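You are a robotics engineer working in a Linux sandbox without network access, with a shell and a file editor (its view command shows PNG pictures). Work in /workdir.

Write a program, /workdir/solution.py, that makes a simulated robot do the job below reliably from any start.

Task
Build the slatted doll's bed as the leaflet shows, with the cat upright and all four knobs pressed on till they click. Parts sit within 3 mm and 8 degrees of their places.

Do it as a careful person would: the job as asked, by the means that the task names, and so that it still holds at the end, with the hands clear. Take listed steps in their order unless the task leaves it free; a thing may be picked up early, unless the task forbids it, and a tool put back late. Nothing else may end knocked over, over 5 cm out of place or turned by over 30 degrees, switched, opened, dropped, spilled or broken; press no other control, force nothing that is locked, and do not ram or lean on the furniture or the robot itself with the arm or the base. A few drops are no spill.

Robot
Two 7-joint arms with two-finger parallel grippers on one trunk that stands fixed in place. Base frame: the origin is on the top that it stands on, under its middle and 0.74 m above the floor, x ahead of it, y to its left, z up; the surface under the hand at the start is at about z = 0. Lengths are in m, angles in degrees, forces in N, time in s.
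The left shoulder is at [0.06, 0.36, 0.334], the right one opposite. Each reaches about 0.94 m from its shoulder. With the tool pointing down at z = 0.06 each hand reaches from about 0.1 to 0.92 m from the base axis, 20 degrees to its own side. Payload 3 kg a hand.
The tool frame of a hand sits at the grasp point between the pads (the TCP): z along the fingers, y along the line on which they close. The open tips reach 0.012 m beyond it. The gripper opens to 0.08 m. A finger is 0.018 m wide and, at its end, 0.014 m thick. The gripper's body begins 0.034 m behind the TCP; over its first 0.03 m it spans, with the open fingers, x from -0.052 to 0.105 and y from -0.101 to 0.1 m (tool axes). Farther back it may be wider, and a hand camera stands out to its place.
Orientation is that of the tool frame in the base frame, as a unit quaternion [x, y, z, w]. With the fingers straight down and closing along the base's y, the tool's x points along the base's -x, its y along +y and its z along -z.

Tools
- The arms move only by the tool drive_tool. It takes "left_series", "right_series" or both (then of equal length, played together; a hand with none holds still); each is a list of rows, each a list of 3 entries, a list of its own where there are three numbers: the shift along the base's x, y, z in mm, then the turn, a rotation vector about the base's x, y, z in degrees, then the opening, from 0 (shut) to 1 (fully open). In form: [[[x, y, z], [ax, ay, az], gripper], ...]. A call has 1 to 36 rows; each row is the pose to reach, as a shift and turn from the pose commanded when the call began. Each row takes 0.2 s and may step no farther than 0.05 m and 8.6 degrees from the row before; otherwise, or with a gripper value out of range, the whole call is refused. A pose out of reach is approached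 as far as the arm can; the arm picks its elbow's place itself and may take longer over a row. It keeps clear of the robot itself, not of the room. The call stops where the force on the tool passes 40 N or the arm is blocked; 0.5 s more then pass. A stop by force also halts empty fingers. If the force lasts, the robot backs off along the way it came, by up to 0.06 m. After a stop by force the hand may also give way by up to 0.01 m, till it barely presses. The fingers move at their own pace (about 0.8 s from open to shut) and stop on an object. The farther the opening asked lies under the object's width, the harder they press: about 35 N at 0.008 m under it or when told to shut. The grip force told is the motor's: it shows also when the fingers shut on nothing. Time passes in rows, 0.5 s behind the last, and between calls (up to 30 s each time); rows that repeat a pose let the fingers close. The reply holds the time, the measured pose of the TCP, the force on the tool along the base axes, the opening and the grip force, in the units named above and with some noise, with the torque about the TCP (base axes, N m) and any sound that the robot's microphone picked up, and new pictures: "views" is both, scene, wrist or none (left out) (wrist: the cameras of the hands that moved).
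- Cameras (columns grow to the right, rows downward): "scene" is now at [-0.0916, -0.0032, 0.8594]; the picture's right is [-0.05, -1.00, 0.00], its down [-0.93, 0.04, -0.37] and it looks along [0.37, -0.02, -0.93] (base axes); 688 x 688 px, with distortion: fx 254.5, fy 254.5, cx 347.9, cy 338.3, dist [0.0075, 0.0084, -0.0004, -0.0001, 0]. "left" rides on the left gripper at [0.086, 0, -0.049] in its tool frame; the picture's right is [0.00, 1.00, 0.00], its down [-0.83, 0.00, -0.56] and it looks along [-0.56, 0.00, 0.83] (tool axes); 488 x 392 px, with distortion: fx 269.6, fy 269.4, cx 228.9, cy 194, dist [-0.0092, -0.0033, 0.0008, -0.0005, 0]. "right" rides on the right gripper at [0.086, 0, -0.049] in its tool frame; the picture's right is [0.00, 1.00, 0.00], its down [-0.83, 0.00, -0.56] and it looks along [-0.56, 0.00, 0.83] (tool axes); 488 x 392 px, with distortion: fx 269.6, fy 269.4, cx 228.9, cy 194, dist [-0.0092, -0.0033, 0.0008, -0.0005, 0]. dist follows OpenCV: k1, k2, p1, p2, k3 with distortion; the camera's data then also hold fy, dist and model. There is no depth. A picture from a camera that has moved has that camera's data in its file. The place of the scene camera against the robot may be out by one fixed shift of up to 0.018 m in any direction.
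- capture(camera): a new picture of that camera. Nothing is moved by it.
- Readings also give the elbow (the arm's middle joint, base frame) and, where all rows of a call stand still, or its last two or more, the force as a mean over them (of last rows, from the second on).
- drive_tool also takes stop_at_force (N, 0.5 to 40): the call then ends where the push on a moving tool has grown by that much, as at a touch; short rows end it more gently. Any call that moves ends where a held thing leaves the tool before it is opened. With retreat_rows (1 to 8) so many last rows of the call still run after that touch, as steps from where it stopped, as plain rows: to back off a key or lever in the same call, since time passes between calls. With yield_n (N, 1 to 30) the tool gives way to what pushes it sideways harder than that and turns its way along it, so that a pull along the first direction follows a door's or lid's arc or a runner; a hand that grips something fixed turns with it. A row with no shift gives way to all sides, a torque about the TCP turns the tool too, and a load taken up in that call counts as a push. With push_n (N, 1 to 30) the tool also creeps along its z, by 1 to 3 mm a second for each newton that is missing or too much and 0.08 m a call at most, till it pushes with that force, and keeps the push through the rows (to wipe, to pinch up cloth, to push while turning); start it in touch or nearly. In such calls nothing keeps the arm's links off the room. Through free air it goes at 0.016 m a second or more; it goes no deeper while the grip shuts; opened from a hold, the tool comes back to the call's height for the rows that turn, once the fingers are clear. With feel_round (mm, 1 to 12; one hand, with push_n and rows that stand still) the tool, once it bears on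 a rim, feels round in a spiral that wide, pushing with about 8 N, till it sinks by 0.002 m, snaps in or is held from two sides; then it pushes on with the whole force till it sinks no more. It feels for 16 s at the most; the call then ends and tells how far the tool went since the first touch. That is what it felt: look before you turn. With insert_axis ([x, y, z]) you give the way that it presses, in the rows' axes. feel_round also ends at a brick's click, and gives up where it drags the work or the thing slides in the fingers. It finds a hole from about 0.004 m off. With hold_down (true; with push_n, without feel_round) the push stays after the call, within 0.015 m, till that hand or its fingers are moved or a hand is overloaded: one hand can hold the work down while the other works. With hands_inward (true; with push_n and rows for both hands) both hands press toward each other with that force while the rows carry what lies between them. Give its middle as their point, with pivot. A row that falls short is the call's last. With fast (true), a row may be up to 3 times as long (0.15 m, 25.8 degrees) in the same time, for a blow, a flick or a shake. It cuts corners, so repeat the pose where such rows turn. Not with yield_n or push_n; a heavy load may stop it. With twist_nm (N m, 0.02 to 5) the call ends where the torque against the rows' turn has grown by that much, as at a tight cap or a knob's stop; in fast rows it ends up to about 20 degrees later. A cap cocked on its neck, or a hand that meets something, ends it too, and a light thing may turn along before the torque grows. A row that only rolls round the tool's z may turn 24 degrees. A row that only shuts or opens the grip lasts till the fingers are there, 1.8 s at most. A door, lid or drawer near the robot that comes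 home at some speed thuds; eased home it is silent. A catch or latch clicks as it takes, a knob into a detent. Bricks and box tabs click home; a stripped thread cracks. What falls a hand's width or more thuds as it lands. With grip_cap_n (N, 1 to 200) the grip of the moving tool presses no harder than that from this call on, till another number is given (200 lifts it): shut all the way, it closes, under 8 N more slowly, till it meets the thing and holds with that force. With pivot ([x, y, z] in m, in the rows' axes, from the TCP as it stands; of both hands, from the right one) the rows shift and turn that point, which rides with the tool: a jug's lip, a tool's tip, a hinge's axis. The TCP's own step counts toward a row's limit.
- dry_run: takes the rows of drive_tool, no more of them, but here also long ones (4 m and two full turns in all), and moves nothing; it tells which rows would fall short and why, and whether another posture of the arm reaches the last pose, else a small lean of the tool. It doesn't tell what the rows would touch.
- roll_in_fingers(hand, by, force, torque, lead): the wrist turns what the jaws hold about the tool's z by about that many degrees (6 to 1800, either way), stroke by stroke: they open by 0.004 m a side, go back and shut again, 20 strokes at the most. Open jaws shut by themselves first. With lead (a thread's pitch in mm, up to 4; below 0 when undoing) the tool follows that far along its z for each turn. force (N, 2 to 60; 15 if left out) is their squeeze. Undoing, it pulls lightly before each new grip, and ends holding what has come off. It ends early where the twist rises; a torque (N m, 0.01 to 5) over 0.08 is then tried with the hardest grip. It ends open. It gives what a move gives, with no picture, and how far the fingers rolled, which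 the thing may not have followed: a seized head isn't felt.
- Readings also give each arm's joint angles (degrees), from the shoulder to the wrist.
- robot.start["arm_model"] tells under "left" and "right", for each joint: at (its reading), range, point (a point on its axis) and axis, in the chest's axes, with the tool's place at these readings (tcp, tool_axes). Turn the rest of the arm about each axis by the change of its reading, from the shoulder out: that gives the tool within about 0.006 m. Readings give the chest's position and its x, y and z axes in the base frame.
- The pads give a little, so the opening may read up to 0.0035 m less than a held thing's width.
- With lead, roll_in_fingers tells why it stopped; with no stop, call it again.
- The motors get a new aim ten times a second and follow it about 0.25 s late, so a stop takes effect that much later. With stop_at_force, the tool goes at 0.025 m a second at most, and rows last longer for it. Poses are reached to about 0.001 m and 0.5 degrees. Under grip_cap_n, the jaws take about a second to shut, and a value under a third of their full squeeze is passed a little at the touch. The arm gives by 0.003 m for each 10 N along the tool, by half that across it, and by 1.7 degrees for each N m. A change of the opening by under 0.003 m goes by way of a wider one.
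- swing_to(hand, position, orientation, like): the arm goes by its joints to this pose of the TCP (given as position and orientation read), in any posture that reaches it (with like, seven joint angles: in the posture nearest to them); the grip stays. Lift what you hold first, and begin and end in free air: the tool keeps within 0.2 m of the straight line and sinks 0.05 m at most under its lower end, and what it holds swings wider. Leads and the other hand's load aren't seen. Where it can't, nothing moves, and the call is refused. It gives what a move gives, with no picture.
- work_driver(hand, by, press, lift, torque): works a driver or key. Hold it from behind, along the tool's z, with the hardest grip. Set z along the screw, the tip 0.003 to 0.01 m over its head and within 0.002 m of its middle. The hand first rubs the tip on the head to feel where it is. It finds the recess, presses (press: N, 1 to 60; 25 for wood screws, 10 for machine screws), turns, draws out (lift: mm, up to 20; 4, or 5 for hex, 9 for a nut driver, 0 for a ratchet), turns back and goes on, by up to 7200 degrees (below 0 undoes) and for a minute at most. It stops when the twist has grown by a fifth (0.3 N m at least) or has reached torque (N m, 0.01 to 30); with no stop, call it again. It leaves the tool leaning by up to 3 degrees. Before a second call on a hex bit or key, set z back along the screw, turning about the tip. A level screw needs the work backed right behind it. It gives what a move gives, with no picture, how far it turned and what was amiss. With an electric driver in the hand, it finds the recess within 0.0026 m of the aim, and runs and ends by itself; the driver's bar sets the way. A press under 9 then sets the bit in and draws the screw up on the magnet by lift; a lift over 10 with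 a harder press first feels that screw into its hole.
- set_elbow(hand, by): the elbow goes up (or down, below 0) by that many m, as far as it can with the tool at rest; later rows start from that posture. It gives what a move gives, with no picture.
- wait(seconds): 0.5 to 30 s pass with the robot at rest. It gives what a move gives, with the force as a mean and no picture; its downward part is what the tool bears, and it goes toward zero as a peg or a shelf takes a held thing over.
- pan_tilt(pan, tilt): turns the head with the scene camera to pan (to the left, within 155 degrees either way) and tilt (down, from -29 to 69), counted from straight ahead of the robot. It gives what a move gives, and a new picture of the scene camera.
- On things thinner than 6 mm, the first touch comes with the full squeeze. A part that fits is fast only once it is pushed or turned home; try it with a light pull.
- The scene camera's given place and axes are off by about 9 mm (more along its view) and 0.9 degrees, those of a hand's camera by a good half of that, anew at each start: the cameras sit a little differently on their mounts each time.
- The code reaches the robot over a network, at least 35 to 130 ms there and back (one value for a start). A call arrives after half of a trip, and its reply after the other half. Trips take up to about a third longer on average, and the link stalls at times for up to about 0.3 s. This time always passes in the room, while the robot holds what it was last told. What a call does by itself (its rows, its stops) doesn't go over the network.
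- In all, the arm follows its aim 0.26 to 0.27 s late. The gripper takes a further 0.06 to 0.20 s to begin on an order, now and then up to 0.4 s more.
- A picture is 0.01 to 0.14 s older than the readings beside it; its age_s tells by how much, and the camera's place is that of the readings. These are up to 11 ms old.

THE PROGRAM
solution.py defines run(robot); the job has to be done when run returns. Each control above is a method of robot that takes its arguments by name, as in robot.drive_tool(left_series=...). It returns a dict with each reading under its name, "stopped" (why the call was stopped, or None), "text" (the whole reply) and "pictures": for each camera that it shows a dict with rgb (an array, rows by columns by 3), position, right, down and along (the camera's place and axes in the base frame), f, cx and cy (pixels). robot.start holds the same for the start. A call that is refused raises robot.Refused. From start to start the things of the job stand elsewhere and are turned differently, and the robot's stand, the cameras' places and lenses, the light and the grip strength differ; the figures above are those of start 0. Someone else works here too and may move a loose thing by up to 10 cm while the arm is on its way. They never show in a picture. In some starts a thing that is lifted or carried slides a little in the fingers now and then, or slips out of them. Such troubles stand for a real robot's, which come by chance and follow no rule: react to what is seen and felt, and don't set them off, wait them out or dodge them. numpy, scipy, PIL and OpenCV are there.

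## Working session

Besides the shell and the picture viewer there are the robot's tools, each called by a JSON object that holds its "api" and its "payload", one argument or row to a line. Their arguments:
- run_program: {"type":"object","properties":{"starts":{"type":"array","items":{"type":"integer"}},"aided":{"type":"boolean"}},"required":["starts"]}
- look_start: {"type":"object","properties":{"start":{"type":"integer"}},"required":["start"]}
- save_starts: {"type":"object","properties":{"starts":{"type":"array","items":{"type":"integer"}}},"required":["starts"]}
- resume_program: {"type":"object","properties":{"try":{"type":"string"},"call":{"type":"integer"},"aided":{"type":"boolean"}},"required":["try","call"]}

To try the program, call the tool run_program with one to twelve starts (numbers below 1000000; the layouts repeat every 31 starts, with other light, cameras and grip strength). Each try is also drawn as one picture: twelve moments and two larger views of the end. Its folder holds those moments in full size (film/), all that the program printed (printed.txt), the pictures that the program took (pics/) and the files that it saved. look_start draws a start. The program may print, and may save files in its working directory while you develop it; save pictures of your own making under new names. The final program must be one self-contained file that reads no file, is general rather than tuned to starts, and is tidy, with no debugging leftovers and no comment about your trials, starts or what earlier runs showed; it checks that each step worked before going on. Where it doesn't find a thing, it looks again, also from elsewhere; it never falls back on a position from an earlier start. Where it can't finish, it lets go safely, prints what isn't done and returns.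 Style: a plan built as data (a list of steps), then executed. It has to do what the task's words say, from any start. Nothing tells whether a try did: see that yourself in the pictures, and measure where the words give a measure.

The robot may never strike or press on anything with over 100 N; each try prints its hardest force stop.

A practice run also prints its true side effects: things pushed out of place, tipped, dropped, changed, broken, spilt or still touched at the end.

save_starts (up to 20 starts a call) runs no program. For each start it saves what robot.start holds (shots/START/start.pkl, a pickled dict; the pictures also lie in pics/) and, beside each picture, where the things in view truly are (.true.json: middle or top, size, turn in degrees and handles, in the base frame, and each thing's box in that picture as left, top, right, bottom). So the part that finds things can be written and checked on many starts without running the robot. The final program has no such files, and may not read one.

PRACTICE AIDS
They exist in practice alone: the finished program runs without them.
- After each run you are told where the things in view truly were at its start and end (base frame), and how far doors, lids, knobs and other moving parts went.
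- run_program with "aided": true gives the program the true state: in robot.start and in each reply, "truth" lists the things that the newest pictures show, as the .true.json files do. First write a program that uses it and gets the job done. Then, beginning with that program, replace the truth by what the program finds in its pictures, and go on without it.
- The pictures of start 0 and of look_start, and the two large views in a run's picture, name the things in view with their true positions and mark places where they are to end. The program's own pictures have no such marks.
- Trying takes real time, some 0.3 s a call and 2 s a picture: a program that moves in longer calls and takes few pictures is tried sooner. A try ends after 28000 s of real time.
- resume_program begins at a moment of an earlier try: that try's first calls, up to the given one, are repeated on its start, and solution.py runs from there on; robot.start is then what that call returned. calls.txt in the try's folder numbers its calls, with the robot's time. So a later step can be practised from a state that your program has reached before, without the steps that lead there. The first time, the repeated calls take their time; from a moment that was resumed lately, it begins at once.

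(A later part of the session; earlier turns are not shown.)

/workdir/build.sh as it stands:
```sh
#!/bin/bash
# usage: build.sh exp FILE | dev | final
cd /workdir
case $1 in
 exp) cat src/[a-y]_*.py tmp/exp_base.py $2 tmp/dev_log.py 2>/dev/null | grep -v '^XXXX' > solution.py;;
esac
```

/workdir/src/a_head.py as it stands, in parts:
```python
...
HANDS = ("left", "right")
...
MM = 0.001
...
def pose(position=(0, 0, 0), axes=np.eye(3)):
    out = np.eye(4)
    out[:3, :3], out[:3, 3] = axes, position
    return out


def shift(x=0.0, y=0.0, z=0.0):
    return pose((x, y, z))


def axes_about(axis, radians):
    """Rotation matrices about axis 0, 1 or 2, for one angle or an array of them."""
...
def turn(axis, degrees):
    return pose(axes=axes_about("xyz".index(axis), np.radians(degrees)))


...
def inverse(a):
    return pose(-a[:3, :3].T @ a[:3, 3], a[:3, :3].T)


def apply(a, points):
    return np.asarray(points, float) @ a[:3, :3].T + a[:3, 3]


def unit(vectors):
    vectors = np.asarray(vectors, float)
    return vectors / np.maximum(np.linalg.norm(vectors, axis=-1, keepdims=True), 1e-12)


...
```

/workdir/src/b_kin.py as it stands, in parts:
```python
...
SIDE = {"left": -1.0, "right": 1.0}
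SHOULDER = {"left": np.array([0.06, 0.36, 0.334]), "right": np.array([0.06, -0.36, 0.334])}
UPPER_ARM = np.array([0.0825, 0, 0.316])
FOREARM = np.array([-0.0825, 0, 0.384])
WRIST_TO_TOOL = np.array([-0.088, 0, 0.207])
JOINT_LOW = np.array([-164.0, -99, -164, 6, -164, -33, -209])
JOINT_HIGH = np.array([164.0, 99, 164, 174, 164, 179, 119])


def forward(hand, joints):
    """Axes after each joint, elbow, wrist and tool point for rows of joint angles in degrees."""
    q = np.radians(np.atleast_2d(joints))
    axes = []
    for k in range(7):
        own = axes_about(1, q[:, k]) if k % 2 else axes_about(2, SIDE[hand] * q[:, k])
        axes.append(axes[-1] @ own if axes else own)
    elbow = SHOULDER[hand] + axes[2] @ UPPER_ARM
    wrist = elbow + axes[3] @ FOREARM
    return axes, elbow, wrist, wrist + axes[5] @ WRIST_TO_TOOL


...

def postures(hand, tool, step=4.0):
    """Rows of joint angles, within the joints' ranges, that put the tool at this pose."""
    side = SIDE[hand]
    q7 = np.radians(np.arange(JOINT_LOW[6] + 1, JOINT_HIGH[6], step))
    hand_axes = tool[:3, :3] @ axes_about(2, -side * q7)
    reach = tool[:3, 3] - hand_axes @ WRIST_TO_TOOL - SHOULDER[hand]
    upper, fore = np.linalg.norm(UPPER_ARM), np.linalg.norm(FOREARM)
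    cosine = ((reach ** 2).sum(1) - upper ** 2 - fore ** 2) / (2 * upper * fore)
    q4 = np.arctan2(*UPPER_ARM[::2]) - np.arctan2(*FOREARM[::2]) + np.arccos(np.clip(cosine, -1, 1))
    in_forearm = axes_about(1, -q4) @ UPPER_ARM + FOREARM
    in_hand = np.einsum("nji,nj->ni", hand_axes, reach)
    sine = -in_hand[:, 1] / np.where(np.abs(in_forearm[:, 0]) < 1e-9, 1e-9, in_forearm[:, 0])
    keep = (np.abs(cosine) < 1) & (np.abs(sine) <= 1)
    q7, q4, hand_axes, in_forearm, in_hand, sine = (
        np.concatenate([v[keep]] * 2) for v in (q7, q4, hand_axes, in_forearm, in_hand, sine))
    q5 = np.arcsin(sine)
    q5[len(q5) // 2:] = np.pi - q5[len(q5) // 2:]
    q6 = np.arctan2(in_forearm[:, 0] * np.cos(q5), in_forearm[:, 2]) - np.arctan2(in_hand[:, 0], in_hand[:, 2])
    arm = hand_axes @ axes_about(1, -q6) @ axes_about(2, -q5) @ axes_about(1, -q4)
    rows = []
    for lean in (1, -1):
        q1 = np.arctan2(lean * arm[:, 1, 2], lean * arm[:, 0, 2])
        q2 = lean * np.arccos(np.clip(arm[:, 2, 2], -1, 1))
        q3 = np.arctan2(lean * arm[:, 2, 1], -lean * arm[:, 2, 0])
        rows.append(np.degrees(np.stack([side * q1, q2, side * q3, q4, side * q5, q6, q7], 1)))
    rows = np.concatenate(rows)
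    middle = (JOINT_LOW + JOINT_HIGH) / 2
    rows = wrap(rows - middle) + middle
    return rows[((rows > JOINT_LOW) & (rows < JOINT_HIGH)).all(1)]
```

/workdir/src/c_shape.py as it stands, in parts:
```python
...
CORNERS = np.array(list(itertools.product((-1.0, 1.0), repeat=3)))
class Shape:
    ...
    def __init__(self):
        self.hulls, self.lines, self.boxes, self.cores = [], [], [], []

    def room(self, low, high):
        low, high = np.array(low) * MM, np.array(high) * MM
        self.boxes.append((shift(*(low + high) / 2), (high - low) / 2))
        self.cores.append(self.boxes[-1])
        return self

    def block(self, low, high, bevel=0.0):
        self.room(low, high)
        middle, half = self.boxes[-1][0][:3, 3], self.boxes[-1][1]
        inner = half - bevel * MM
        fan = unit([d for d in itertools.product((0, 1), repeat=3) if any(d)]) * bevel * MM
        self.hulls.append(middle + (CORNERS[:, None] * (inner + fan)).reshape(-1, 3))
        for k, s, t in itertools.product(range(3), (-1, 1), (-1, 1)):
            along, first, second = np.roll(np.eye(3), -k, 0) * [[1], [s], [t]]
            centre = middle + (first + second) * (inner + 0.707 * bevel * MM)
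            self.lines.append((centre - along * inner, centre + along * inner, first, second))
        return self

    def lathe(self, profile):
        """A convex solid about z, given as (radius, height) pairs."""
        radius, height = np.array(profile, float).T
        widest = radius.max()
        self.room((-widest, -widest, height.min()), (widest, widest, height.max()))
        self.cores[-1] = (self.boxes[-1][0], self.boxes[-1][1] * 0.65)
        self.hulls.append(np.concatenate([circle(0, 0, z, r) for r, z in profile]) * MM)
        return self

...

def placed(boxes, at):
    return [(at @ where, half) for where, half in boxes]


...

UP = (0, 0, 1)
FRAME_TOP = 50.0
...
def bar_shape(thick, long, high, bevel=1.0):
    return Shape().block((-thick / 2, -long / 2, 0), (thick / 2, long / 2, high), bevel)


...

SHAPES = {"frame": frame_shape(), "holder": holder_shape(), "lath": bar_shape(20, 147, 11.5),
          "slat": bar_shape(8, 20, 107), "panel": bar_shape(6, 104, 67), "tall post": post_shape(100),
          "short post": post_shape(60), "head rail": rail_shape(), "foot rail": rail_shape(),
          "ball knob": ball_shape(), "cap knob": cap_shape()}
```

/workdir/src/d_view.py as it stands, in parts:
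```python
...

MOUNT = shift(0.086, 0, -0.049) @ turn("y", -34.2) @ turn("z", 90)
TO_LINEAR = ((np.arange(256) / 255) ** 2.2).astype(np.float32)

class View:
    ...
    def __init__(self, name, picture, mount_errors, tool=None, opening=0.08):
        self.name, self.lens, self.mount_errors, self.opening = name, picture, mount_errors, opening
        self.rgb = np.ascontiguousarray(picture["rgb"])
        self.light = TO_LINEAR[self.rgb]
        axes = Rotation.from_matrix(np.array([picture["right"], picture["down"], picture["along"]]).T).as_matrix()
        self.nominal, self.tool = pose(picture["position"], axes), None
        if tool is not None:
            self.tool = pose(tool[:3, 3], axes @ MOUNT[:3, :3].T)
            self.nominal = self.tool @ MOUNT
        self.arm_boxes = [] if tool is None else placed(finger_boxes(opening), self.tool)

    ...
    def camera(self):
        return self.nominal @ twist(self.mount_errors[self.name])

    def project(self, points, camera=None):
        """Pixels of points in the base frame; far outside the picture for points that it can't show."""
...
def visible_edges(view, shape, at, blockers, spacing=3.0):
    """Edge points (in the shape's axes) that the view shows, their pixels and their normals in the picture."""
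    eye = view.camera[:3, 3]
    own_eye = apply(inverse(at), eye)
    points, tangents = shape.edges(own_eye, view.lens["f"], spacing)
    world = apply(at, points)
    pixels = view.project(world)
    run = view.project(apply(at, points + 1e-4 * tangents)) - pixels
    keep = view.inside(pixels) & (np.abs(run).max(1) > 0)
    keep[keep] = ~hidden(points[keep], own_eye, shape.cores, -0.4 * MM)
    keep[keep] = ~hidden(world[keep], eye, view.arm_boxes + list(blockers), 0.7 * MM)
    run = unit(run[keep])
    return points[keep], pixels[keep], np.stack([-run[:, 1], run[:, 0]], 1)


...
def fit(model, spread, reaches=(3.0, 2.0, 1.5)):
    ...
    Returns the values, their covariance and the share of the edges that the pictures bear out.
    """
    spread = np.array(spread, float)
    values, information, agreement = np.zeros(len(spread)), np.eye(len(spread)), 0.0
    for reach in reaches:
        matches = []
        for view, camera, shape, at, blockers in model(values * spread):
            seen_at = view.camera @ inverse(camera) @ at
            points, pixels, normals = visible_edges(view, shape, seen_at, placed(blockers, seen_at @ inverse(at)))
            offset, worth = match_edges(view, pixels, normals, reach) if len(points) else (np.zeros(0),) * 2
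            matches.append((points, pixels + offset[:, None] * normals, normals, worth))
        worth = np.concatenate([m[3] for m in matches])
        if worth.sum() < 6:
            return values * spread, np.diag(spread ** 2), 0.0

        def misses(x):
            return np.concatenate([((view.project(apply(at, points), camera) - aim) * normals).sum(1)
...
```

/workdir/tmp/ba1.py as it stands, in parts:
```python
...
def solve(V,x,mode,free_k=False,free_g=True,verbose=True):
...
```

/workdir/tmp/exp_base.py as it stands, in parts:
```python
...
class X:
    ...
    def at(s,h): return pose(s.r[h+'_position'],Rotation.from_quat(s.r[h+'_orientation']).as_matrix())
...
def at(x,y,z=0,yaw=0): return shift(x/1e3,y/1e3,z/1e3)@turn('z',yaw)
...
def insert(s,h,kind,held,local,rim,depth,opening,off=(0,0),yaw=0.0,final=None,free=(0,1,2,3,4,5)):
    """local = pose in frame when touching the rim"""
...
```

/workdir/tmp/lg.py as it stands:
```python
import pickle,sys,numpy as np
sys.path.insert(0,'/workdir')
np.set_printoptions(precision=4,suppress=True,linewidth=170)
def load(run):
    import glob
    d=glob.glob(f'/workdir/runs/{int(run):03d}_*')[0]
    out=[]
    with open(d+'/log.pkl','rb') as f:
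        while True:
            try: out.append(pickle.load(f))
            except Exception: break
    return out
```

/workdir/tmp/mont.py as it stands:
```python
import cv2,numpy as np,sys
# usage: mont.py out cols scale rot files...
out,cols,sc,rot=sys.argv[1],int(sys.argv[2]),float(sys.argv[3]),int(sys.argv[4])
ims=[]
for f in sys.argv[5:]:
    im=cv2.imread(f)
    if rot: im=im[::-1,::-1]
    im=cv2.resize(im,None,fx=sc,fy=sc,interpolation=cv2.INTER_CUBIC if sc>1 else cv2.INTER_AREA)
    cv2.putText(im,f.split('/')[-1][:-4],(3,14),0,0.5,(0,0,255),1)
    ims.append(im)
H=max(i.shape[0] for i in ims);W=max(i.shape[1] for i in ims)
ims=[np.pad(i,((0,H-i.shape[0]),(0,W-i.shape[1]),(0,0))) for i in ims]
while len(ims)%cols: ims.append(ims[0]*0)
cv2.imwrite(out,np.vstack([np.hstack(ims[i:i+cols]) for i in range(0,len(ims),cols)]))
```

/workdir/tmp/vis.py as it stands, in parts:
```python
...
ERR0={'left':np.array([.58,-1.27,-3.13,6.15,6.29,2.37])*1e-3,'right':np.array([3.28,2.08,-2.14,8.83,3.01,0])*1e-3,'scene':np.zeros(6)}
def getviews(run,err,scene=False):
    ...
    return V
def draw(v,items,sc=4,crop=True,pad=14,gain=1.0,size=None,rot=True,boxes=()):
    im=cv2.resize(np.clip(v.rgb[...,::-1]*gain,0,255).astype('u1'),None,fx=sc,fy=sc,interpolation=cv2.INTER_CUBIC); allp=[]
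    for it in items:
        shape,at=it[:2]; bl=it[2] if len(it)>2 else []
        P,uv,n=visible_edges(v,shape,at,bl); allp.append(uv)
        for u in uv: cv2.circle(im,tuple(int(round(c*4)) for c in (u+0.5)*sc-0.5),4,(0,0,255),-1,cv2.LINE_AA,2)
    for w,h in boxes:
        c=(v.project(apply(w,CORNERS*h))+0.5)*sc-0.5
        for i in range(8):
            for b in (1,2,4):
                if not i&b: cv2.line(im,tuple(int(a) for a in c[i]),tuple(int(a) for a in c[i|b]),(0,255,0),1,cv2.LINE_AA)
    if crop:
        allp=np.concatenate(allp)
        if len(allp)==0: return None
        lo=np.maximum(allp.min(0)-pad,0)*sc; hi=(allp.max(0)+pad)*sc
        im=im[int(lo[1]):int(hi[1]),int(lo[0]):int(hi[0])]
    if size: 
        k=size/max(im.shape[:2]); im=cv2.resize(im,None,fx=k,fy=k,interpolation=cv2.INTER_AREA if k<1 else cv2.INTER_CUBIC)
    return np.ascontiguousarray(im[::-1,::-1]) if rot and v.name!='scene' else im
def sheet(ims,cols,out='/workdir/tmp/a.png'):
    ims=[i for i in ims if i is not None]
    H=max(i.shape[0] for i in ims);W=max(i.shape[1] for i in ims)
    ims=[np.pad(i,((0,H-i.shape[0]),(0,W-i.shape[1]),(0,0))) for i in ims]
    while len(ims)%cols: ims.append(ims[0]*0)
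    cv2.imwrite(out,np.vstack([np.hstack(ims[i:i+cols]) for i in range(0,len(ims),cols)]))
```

```bash
cd /workdir && python3 tmp/mont.py tmp/a.png 4 1 1 $(ls runs/013_start0/pics/*right.png | tail -8)
```

```text
(no output)
```

View /workdir/tmp/a.png

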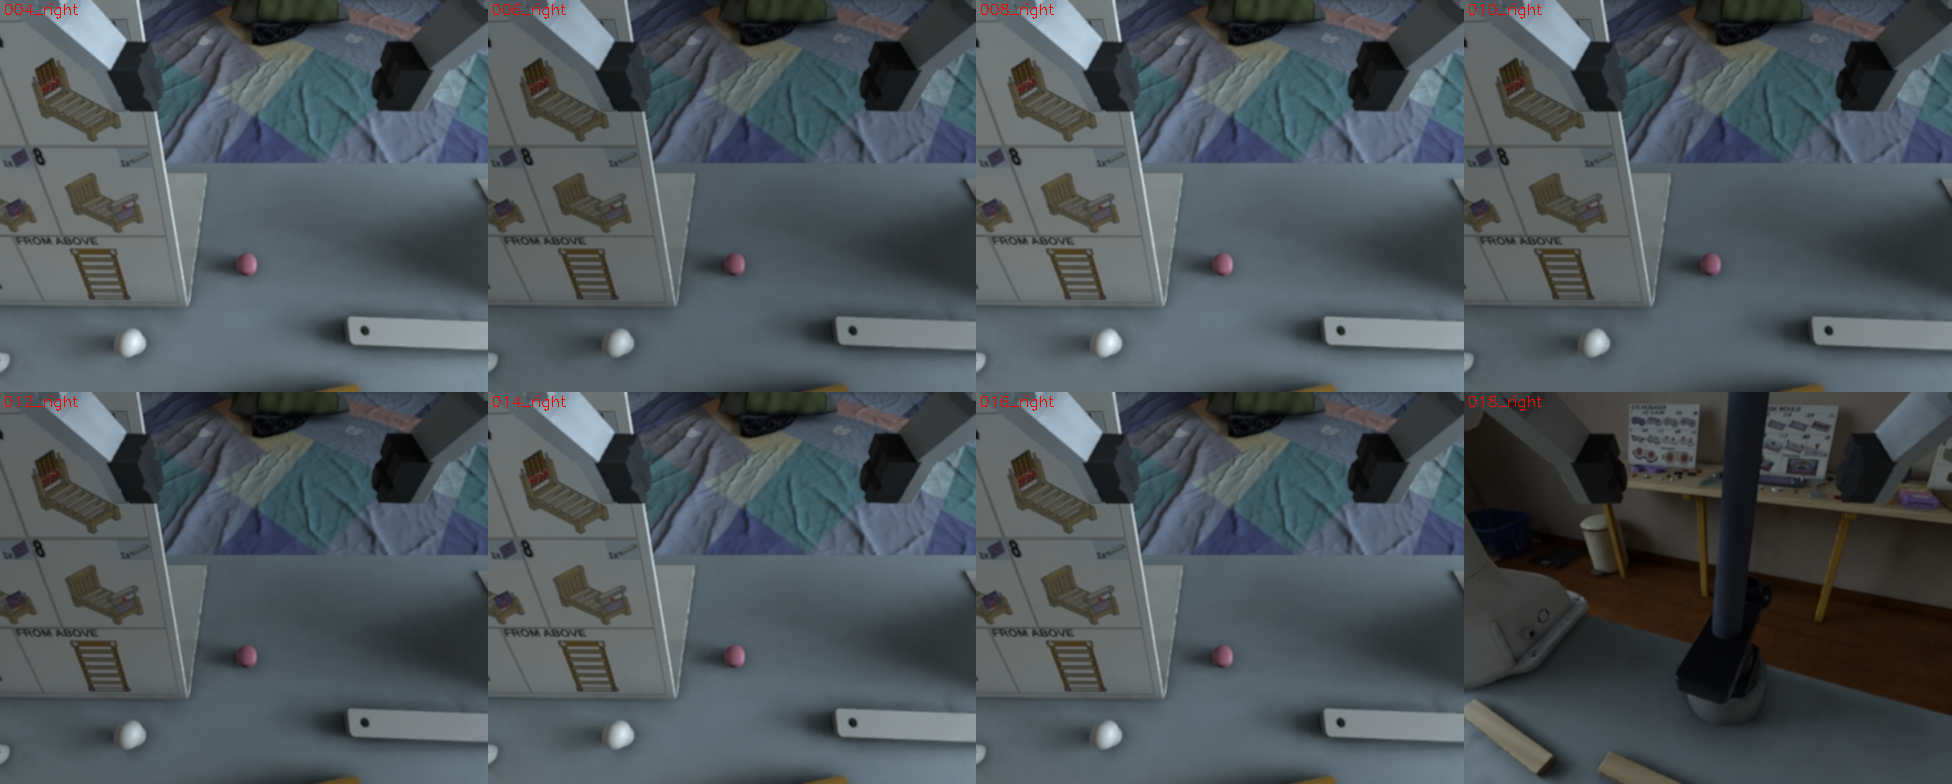

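```bash
cd /workdir && cat > tmp/k5.py <<'EOF'
import sys; sys.path.insert(0,'/workdir/tmp')
from vis import *
V=getviews(12,ERR0)[2:][6:]+getviews(13,ERR0)[-1:]
def ray(v,u):
    u=np.array([487-u[0],391-u[1]],float); d=np.array([(u[0]-v.lens['cx'])/v.lens['f'],(u[1]-v.lens['cy'])/v.lens['f'],1]); return v.camera[:3,3],unit(v.camera[:3,:3]@d)
def tri(*obs):
    A=np.zeros((3,3));b=np.zeros(3)
    for i,u in obs:
        o,d=ray(V[i],u); M=np.eye(3)-np.outer(d,d); A+=M; b+=M@o
    return (np.linalg.solve(A,b)*1000).round()
print('front corner +y top',tri((0,(317,247)),(1,(757-488,266))))
print('front corner -y top',tri((0,(277,262)),(1,(710-488,260))))
print('pole foot',tri((0,(259,222)),(1,(752-488,224)),(4,(1726-1464,632-392))))
for i,u in ((0,(236,0)),(2,(1213-976,0)),(2,(1225-976,250)),(2,(1234-976,355))):
    o,d=ray(V[i],u); print('pole',(o-d*o[1]/d[1]).round(3))
for i,u in ((0,(262,324)),(1,(750-488,321)),(3,(1722-1464,336)),(3,(1636-1464,297)),(3,(1700-1464,338)),(3,(1764-1464,316)),(0,(367,224)),(0,(420,262))):
    o,d=ray(V[i],u); print('floor',(o-d*o[2]/d[2]).round(3))
EOF
python3 tmp/k5.py
```

```text
front corner +y top [ 69.  25. 105.]
front corner -y top [ 67. -23. 101.]
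pole foot [ -4.   1. 105.]
pole [-0.054  0.     0.341]
pole [-0.165  0.     0.862]
pole [-0.062  0.     0.282]
pole [-0.011  0.     0.117]
floor [ 0.04  -0.022  0.   ]
floor [0.043 0.012 0.   ]
floor [0.09  0.287 0.   ]
floor [-0.072  0.297  0.   ]
floor [0.064 0.271 0.   ]
floor [0.133 0.347 0.   ]
floor [-0.076  0.299  0.   ]
floor [0.058 0.26  0.   ]
```

```bash
cd /workdir
mkdir -p old && cp src/*.py old/ && python3 - <<'EOF'
s=open('/workdir/src/b_kin.py').read()
a=s.index('def forward'); b=s.index('def postures')
s=s[:a]+'''def link_poses(hand, joints):
    """For rows of joint angles in degrees, the pose of the link after each joint; the last is the tool's."""
    q = np.radians(np.atleast_2d(joints))
    links, axes, point = np.tile(np.eye(4), (len(q), 7, 1, 1)), np.eye(3), SHOULDER[hand]
    for k, offset in enumerate((None, None, None, UPPER_ARM, FOREARM, None, WRIST_TO_TOOL)):
        point = point if offset is None else point + axes @ offset
        axes = axes @ (axes_about(1, q[:, k]) if k % 2 else axes_about(2, SIDE[hand] * q[:, k]))
        links[:, k, :3, :3], links[:, k, :3, 3] = axes, point
    return links


def tool_pose(hand, joints):
    return link_poses(hand, joints)[0, 6]


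'''+s[b:]
s+='''

def strain(joints):
    """How awkward postures are: near the joints' ends, twisted, or with the wrist nearly straight."""
    room = np.minimum(joints - JOINT_LOW, JOINT_HIGH - joints)
    return ((np.maximum(0, 1 - room / JOINT_COMFORT) ** 2).sum(-1) * 8 + (joints[..., 2] / 45) ** 2
            + (joints[..., 4] / 110) ** 2 + np.maximum(0, 1 - joints[..., 3] / 50) * 4)


def nearest_posture(hand, tool, joints):
    """The posture for this pose that the arm would come to from these joint angles, or None."""
    rows = postures(hand, tool, 2.0)
    if not len(rows):
        return None
    return rows[(((rows - joints) / 25) ** 2).sum(1).__add__(strain(rows)).argmin()]
'''
s=s.replace("(((rows - joints) / 25) ** 2).sum(1).__add__(strain(rows)).argmin()","((((rows - joints) / 25) ** 2).sum(1) + strain(rows)).argmin()")
s=s.replace("JOINT_HIGH = np.array([164.0, 99, 164, 174, 164, 179, 119])\n","JOINT_HIGH = np.array([164.0, 99, 164, 174, 164, 179, 119])\nJOINT_COMFORT = np.array([20.0, 20, 20, 10, 20, 15, 20])\n")
open('/workdir/src/b_kin.py','w').write(s)
EOF
git init -q . 2>/dev/null; rm -rf .git
cat > src/c_boxes.py <<'EOF'


# ---------------------------------------------------------------- boxes: what takes up room and hides things

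class Boxes:
    """Boxes by pose and half size, each with a rounded skin of its own thickness."""

    def __init__(self, where=(), half=(), skin=0.0):
        self.where = np.reshape(np.asarray(where, float), (-1, 4, 4))
        self.half = np.reshape(np.asarray(half, float), (-1, 3))
        self.skin = np.zeros(len(self.half)) + skin

    def __len__(self):
        return len(self.half)

    def __getitem__(self, index):
        return Boxes(self.where[index], self.half[index], self.skin[index])

    def __add__(self, other):
        return Boxes(np.concatenate([self.where, other.where]), np.concatenate([self.half, other.half]),
                     np.concatenate([self.skin, other.skin]))

    def grown(self, by):
        return Boxes(self.where, self.half, self.skin + by)

    def moved(self, poses):
        """The boxes at one pose, or at each of several in turn."""
        poses = np.reshape(poses, (-1, 1, 4, 4))
        return Boxes(poses @ self.where, np.tile(self.half, (len(poses), 1)), np.tile(self.skin, len(poses)))


def joined(boxes):
    return sum(boxes, Boxes())


def box(low, high, skin=0.0):
    """A box between two corners, in mm."""
    corners = np.array([low, high]) * MM
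    return Boxes(shift(*corners.mean(0)), np.abs(corners[1] - corners[0]) / 2, skin * MM)


def rod(start, end, radius):
    """A rod with round ends between two points, in mm."""
    start, end = np.array(start) * MM, np.array(end) * MM
    axes = Rotation.align_vectors([end - start], [(0, 0, 1)])[0].as_matrix()
    return Boxes(pose((start + end) / 2, axes), (0, 0, np.linalg.norm(end - start) / 2), radius * MM)


def nearest_within(where, half, points):
    own = np.einsum("...ji,...j->...i", where[..., :3, :3], points - where[..., :3, 3])
    return where[..., :3, 3] + np.einsum("...ij,...j->...i", where[..., :3, :3], np.clip(own, -half, half))


def gaps(one, two, far=0.03):
    """For each of the first boxes, the room between it and the second ones: below 0 where they meet."""
    out = np.full(len(one), far)
    if not len(one) or not len(two):
        return out
    middles = one.where[:, :3, 3]
    own = (middles - two.where[:, None, :3, 3]) @ two.where[:, :3, :3]
    rough = np.linalg.norm(np.maximum(np.abs(own) - two.half[:, None], 0), axis=2) - two.skin[:, None]
    j, i = np.nonzero(rough - np.linalg.norm(one.half, axis=1) - one.skin < far)
    a, b = one[i], two[j]
    on_b = b.where[:, :3, 3]
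    for _ in range(3):
        on_a = nearest_within(a.where, a.half, on_b)
        on_b = nearest_within(b.where, b.half, on_a)
    axes_a, axes_b = a.where[:, :3, :3].transpose(0, 2, 1), b.where[:, :3, :3].transpose(0, 2, 1)
    crossed = np.cross(axes_a[:, :, None], axes_b[:, None]).reshape(-1, 9, 3)
    ways = np.concatenate([axes_a, axes_b, crossed, (on_b - on_a)[:, None]], 1)
    lengths = np.linalg.norm(ways, axis=2)
    room = (np.abs(ways @ (b.where[:, :3, 3:] - a.where[:, :3, 3:]))
            - np.abs(ways @ a.where[:, :3, :3]) @ a.half[:, :, None]
            - np.abs(ways @ b.where[:, :3, :3]) @ b.half[:, :, None])[..., 0]
    room = np.where(lengths > 1e-6, room / np.maximum(lengths, 1e-6), -1).max(1)
    np.minimum.at(out, i, room - a.skin - b.skin)
    return out


def hidden(points, eye, boxes, slack=0.0):
    """Which of the points lie behind one of the boxes, seen from the eye."""
    out = np.zeros(len(points), bool)
    rays = points - eye
    lengths = np.linalg.norm(rays, axis=1)
    short = 1 - (max(slack, 0) * 2 + 0.5 * MM) / lengths
    half = boxes.half + boxes.skin[:, None] + slack
    towards, sizes = boxes.where[:, :3, 3] - eye, np.linalg.norm(half, axis=1)
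    along = towards @ (rays / lengths[:, None]).T
    aside = (towards ** 2).sum(1)[:, None] - along ** 2
    j, i = np.nonzero((aside < sizes[:, None] ** 2) & (along > -sizes[:, None]) & (along < lengths + sizes[:, None]))
    axes = boxes.where[:, :3, :3]
    start, way = -np.einsum("bji,bj->bi", axes, towards)[j], np.einsum("bji,bj->bi", axes[j], rays[i])
    way[np.abs(way) < 1e-9] = 1e-9
    one, two = (-half[j] - start) / way, (half[j] - start) / way
    enter, leave = np.minimum(one, two).max(1), np.maximum(one, two).min(1)
    out[i[(enter < leave) & (enter > 0) & (enter < short[i])]] = True
    return out


# ---------------------------------------------------------------- the robot's body

MOUNT = shift(0.086, 0, -0.049) @ turn("y", -34.2) @ turn("z", 90)
TABLE = box((-400, -2000, -300), (1200, 2000, 0))
MAST = box((-70, -25, 70), (70, 25, 106), 2) + rod((0, 0, 0), (0, 0, 35), 46) + rod((0, 0, 100), (-160, 0, 850), 17)
PEDESTAL = (box((-154, -85, 0), (25, 85, 12), 10) + box((-110, -25, 0), (10, 25, 25), 60)
            + rod((0, 0, 0), (0, 0, 270), 64))
PEDESTALS = joined(PEDESTAL.moved(shift(*SHOULDER[hand][:2])) for hand in HANDS)
LINKS = {0: rod((0, -70, 0), (0, 70, 0), 62),
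         2: rod((0, 0, 0), (0, 0, 220), 62) + rod((0, 0, 220), (82, 0, 316), 62),
         3: rod((0, -55, 0), (0, 55, 0), 58) + rod((0, 0, 0), (-82, 0, 100), 62),
         4: (rod((0, 0, -280), (0, 0, -220), 60) + rod((0, 50, -200), (0, 85, -30), 42)
             + rod((0, 0, 0), (0, 80, 0), 52)),
         5: rod((0, 0, 0), (-88, 0, 0), 48)}
WRIST = rod((0, 0, -130), (0, 0, -255), 47)
PALM = (box((-18, -97, -145), (18, 97, -38), 4) + box((-52, -18, -82), (-20, 18, -42))
        + box((-14, -14, -27), (14, 14, 1)).moved(MOUNT) + rod((25, 0, -92), (85, 0, -72), 7))
FINGER = (box((-9, 0, -5.5), (9, 14.5, 12)) + box((-10.5, 13, -34), (10.5, 26.5, -22))
          + box((-10, -10, -36), (10, 0, -2)).moved(shift(0, 0.0145, 0.012) @ turn("x", 19.4)))


def finger_boxes(opening):
    return FINGER.moved([shift(y=opening / 2), turn("z", 180) @ shift(y=opening / 2)])


def hand_boxes(opening):
    return finger_boxes(opening) + PALM + WRIST.grown(0.004)


def arm_boxes(hand, joints, links=tuple(LINKS)):
    poses = link_poses(hand, joints)
    return joined(LINKS[k].moved(poses[:, k]) for k in links)
EOF
git mv 2>/dev/null; mv src/c_shape.py src/d_shape.py; mv src/d_view.py src/e_view.py
python3 - <<'EOF'
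import re
s=open('/workdir/src/d_shape.py').read()
a=s.index('def placed('); b=s.index('UP = (0, 0, 1)')
s=s[:a]+s[b:]
s=s.replace('''        self.hulls, self.lines, self.boxes, self.cores = [], [], [], []

    def room(self, low, high):
        low, high = np.array(low) * MM, np.array(high) * MM
        self.boxes.append((shift(*(low + high) / 2), (high - low) / 2))
        self.cores.append(self.boxes[-1])
        return self
''','''        self.hulls, self.lines, self.boxes, self.cores = [], [], Boxes(), Boxes()

    def room(self, low, high):
        self.boxes, self.cores = self.boxes + box(low, high), self.cores + box(low, high)
        return self
''')
s=s.replace("middle, half = self.boxes[-1][0][:3, 3], self.boxes[-1][1]","middle, half = self.boxes.where[-1, :3, 3], self.boxes.half[-1]")
s=s.replace("self.cores[-1] = (self.boxes[-1][0], self.boxes[-1][1] * 0.65)","self.cores.half[-1] *= 0.65")
s=s.replace('bar_shape(20, 147, 11.5)','bar_shape(20, 147, 12)').replace('bar_shape(8, 20, 107)','bar_shape(8, 20, 108)').replace('bar_shape(6, 104, 67)','bar_shape(6, 104, 68)')
open('/workdir/src/d_shape.py','w').write(s)
s=open('/workdir/src/e_view.py').read()
s=s.replace('MOUNT = shift(0.086, 0, -0.049) @ turn("y", -34.2) @ turn("z", 90)\n','')
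s=s.replace("self.arm_boxes = [] if tool is None else placed(finger_boxes(opening), self.tool)","self.arm_boxes = Boxes() if tool is None else finger_boxes(opening).moved(self.tool)")
s=s.replace("view.arm_boxes + list(blockers)","view.arm_boxes + blockers").replace("placed(blockers, seen_at @ inverse(at))","blockers.moved(seen_at @ inverse(at))")
open('/workdir/src/e_view.py','w').write(s)
s=open('/workdir/tmp/vis.py').read()
s=s.replace("it[2] if len(it)>2 else []","it[2] if len(it)>2 else Boxes()").replace("boxes=()):","boxes=None):").replace("    for w,h in boxes:\n","    for w,h in (zip(boxes.where,boxes.half+boxes.skin[:,None]) if boxes is not None else ()):\n        if (apply(inverse(v.camera),apply(w,CORNERS*h))[:,2]<0.02).any(): continue\n")
open('/workdir/tmp/vis.py','w').write(s)
EOF
cat > tmp/k6.py <<'EOF'
import sys; sys.path.insert(0,'/workdir/tmp')
from vis import *
V=getviews(12,ERR0,True); ims=[]
def paint(v,B,sc=2):
    im=cv2.resize((255*(v.rgb[...,::-1]/255.)**0.7).astype('u1'),None,fx=sc,fy=sc,interpolation=cv2.INTER_CUBIC)
    rng=np.random.default_rng(0); D=unit(rng.normal(size=(150,3)))
    for w,h,s in zip(B.where,B.half,B.skin):
        P=(apply(w,CORNERS*h)[:,None]+D*s).reshape(-1,3)
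        if (apply(inverse(v.camera),P)[:,2]<0.03).any(): continue
        cv2.polylines(im,[cv2.convexHull((v.project(P)*sc).astype(np.int32))],True,(0,255,0),1)
    return im
for v in [V[3],V[4],V[5],V[9],V[11],V[12]]:
    r=v.r; B=MAST+PEDESTALS
    for h in HANDS:
        if h!=v.name: q=np.array(r[h+'_joint angles']); B=B+arm_boxes(h,q)+hand_boxes(r[h+'_grip_width']).moved(tool_pose(h,q))
    B=B+v.arm_boxes
    ims.append(cv2.resize(paint(v,B)[::-1,::-1],None,fx=0.66,fy=0.66,interpolation=cv2.INTER_AREA))
sheet(ims,3)
import time
q=np.array(r['right_joint angles']); Q=np.tile(q,(40,1)); t=time.time(); A=arm_boxes('right',Q)+hand_boxes(0.03).moved(link_poses('right',Q)[:,6]); g=gaps(A,MAST+TABLE+SHAPES['frame'].boxes.moved(shift(0.3,0,0))+arm_boxes('left',q)); print(time.time()-t,g.min(),len(A))
EOF
python3 tmp/k6.py
```

```text
0.005074739456176758 -0.096 800
```

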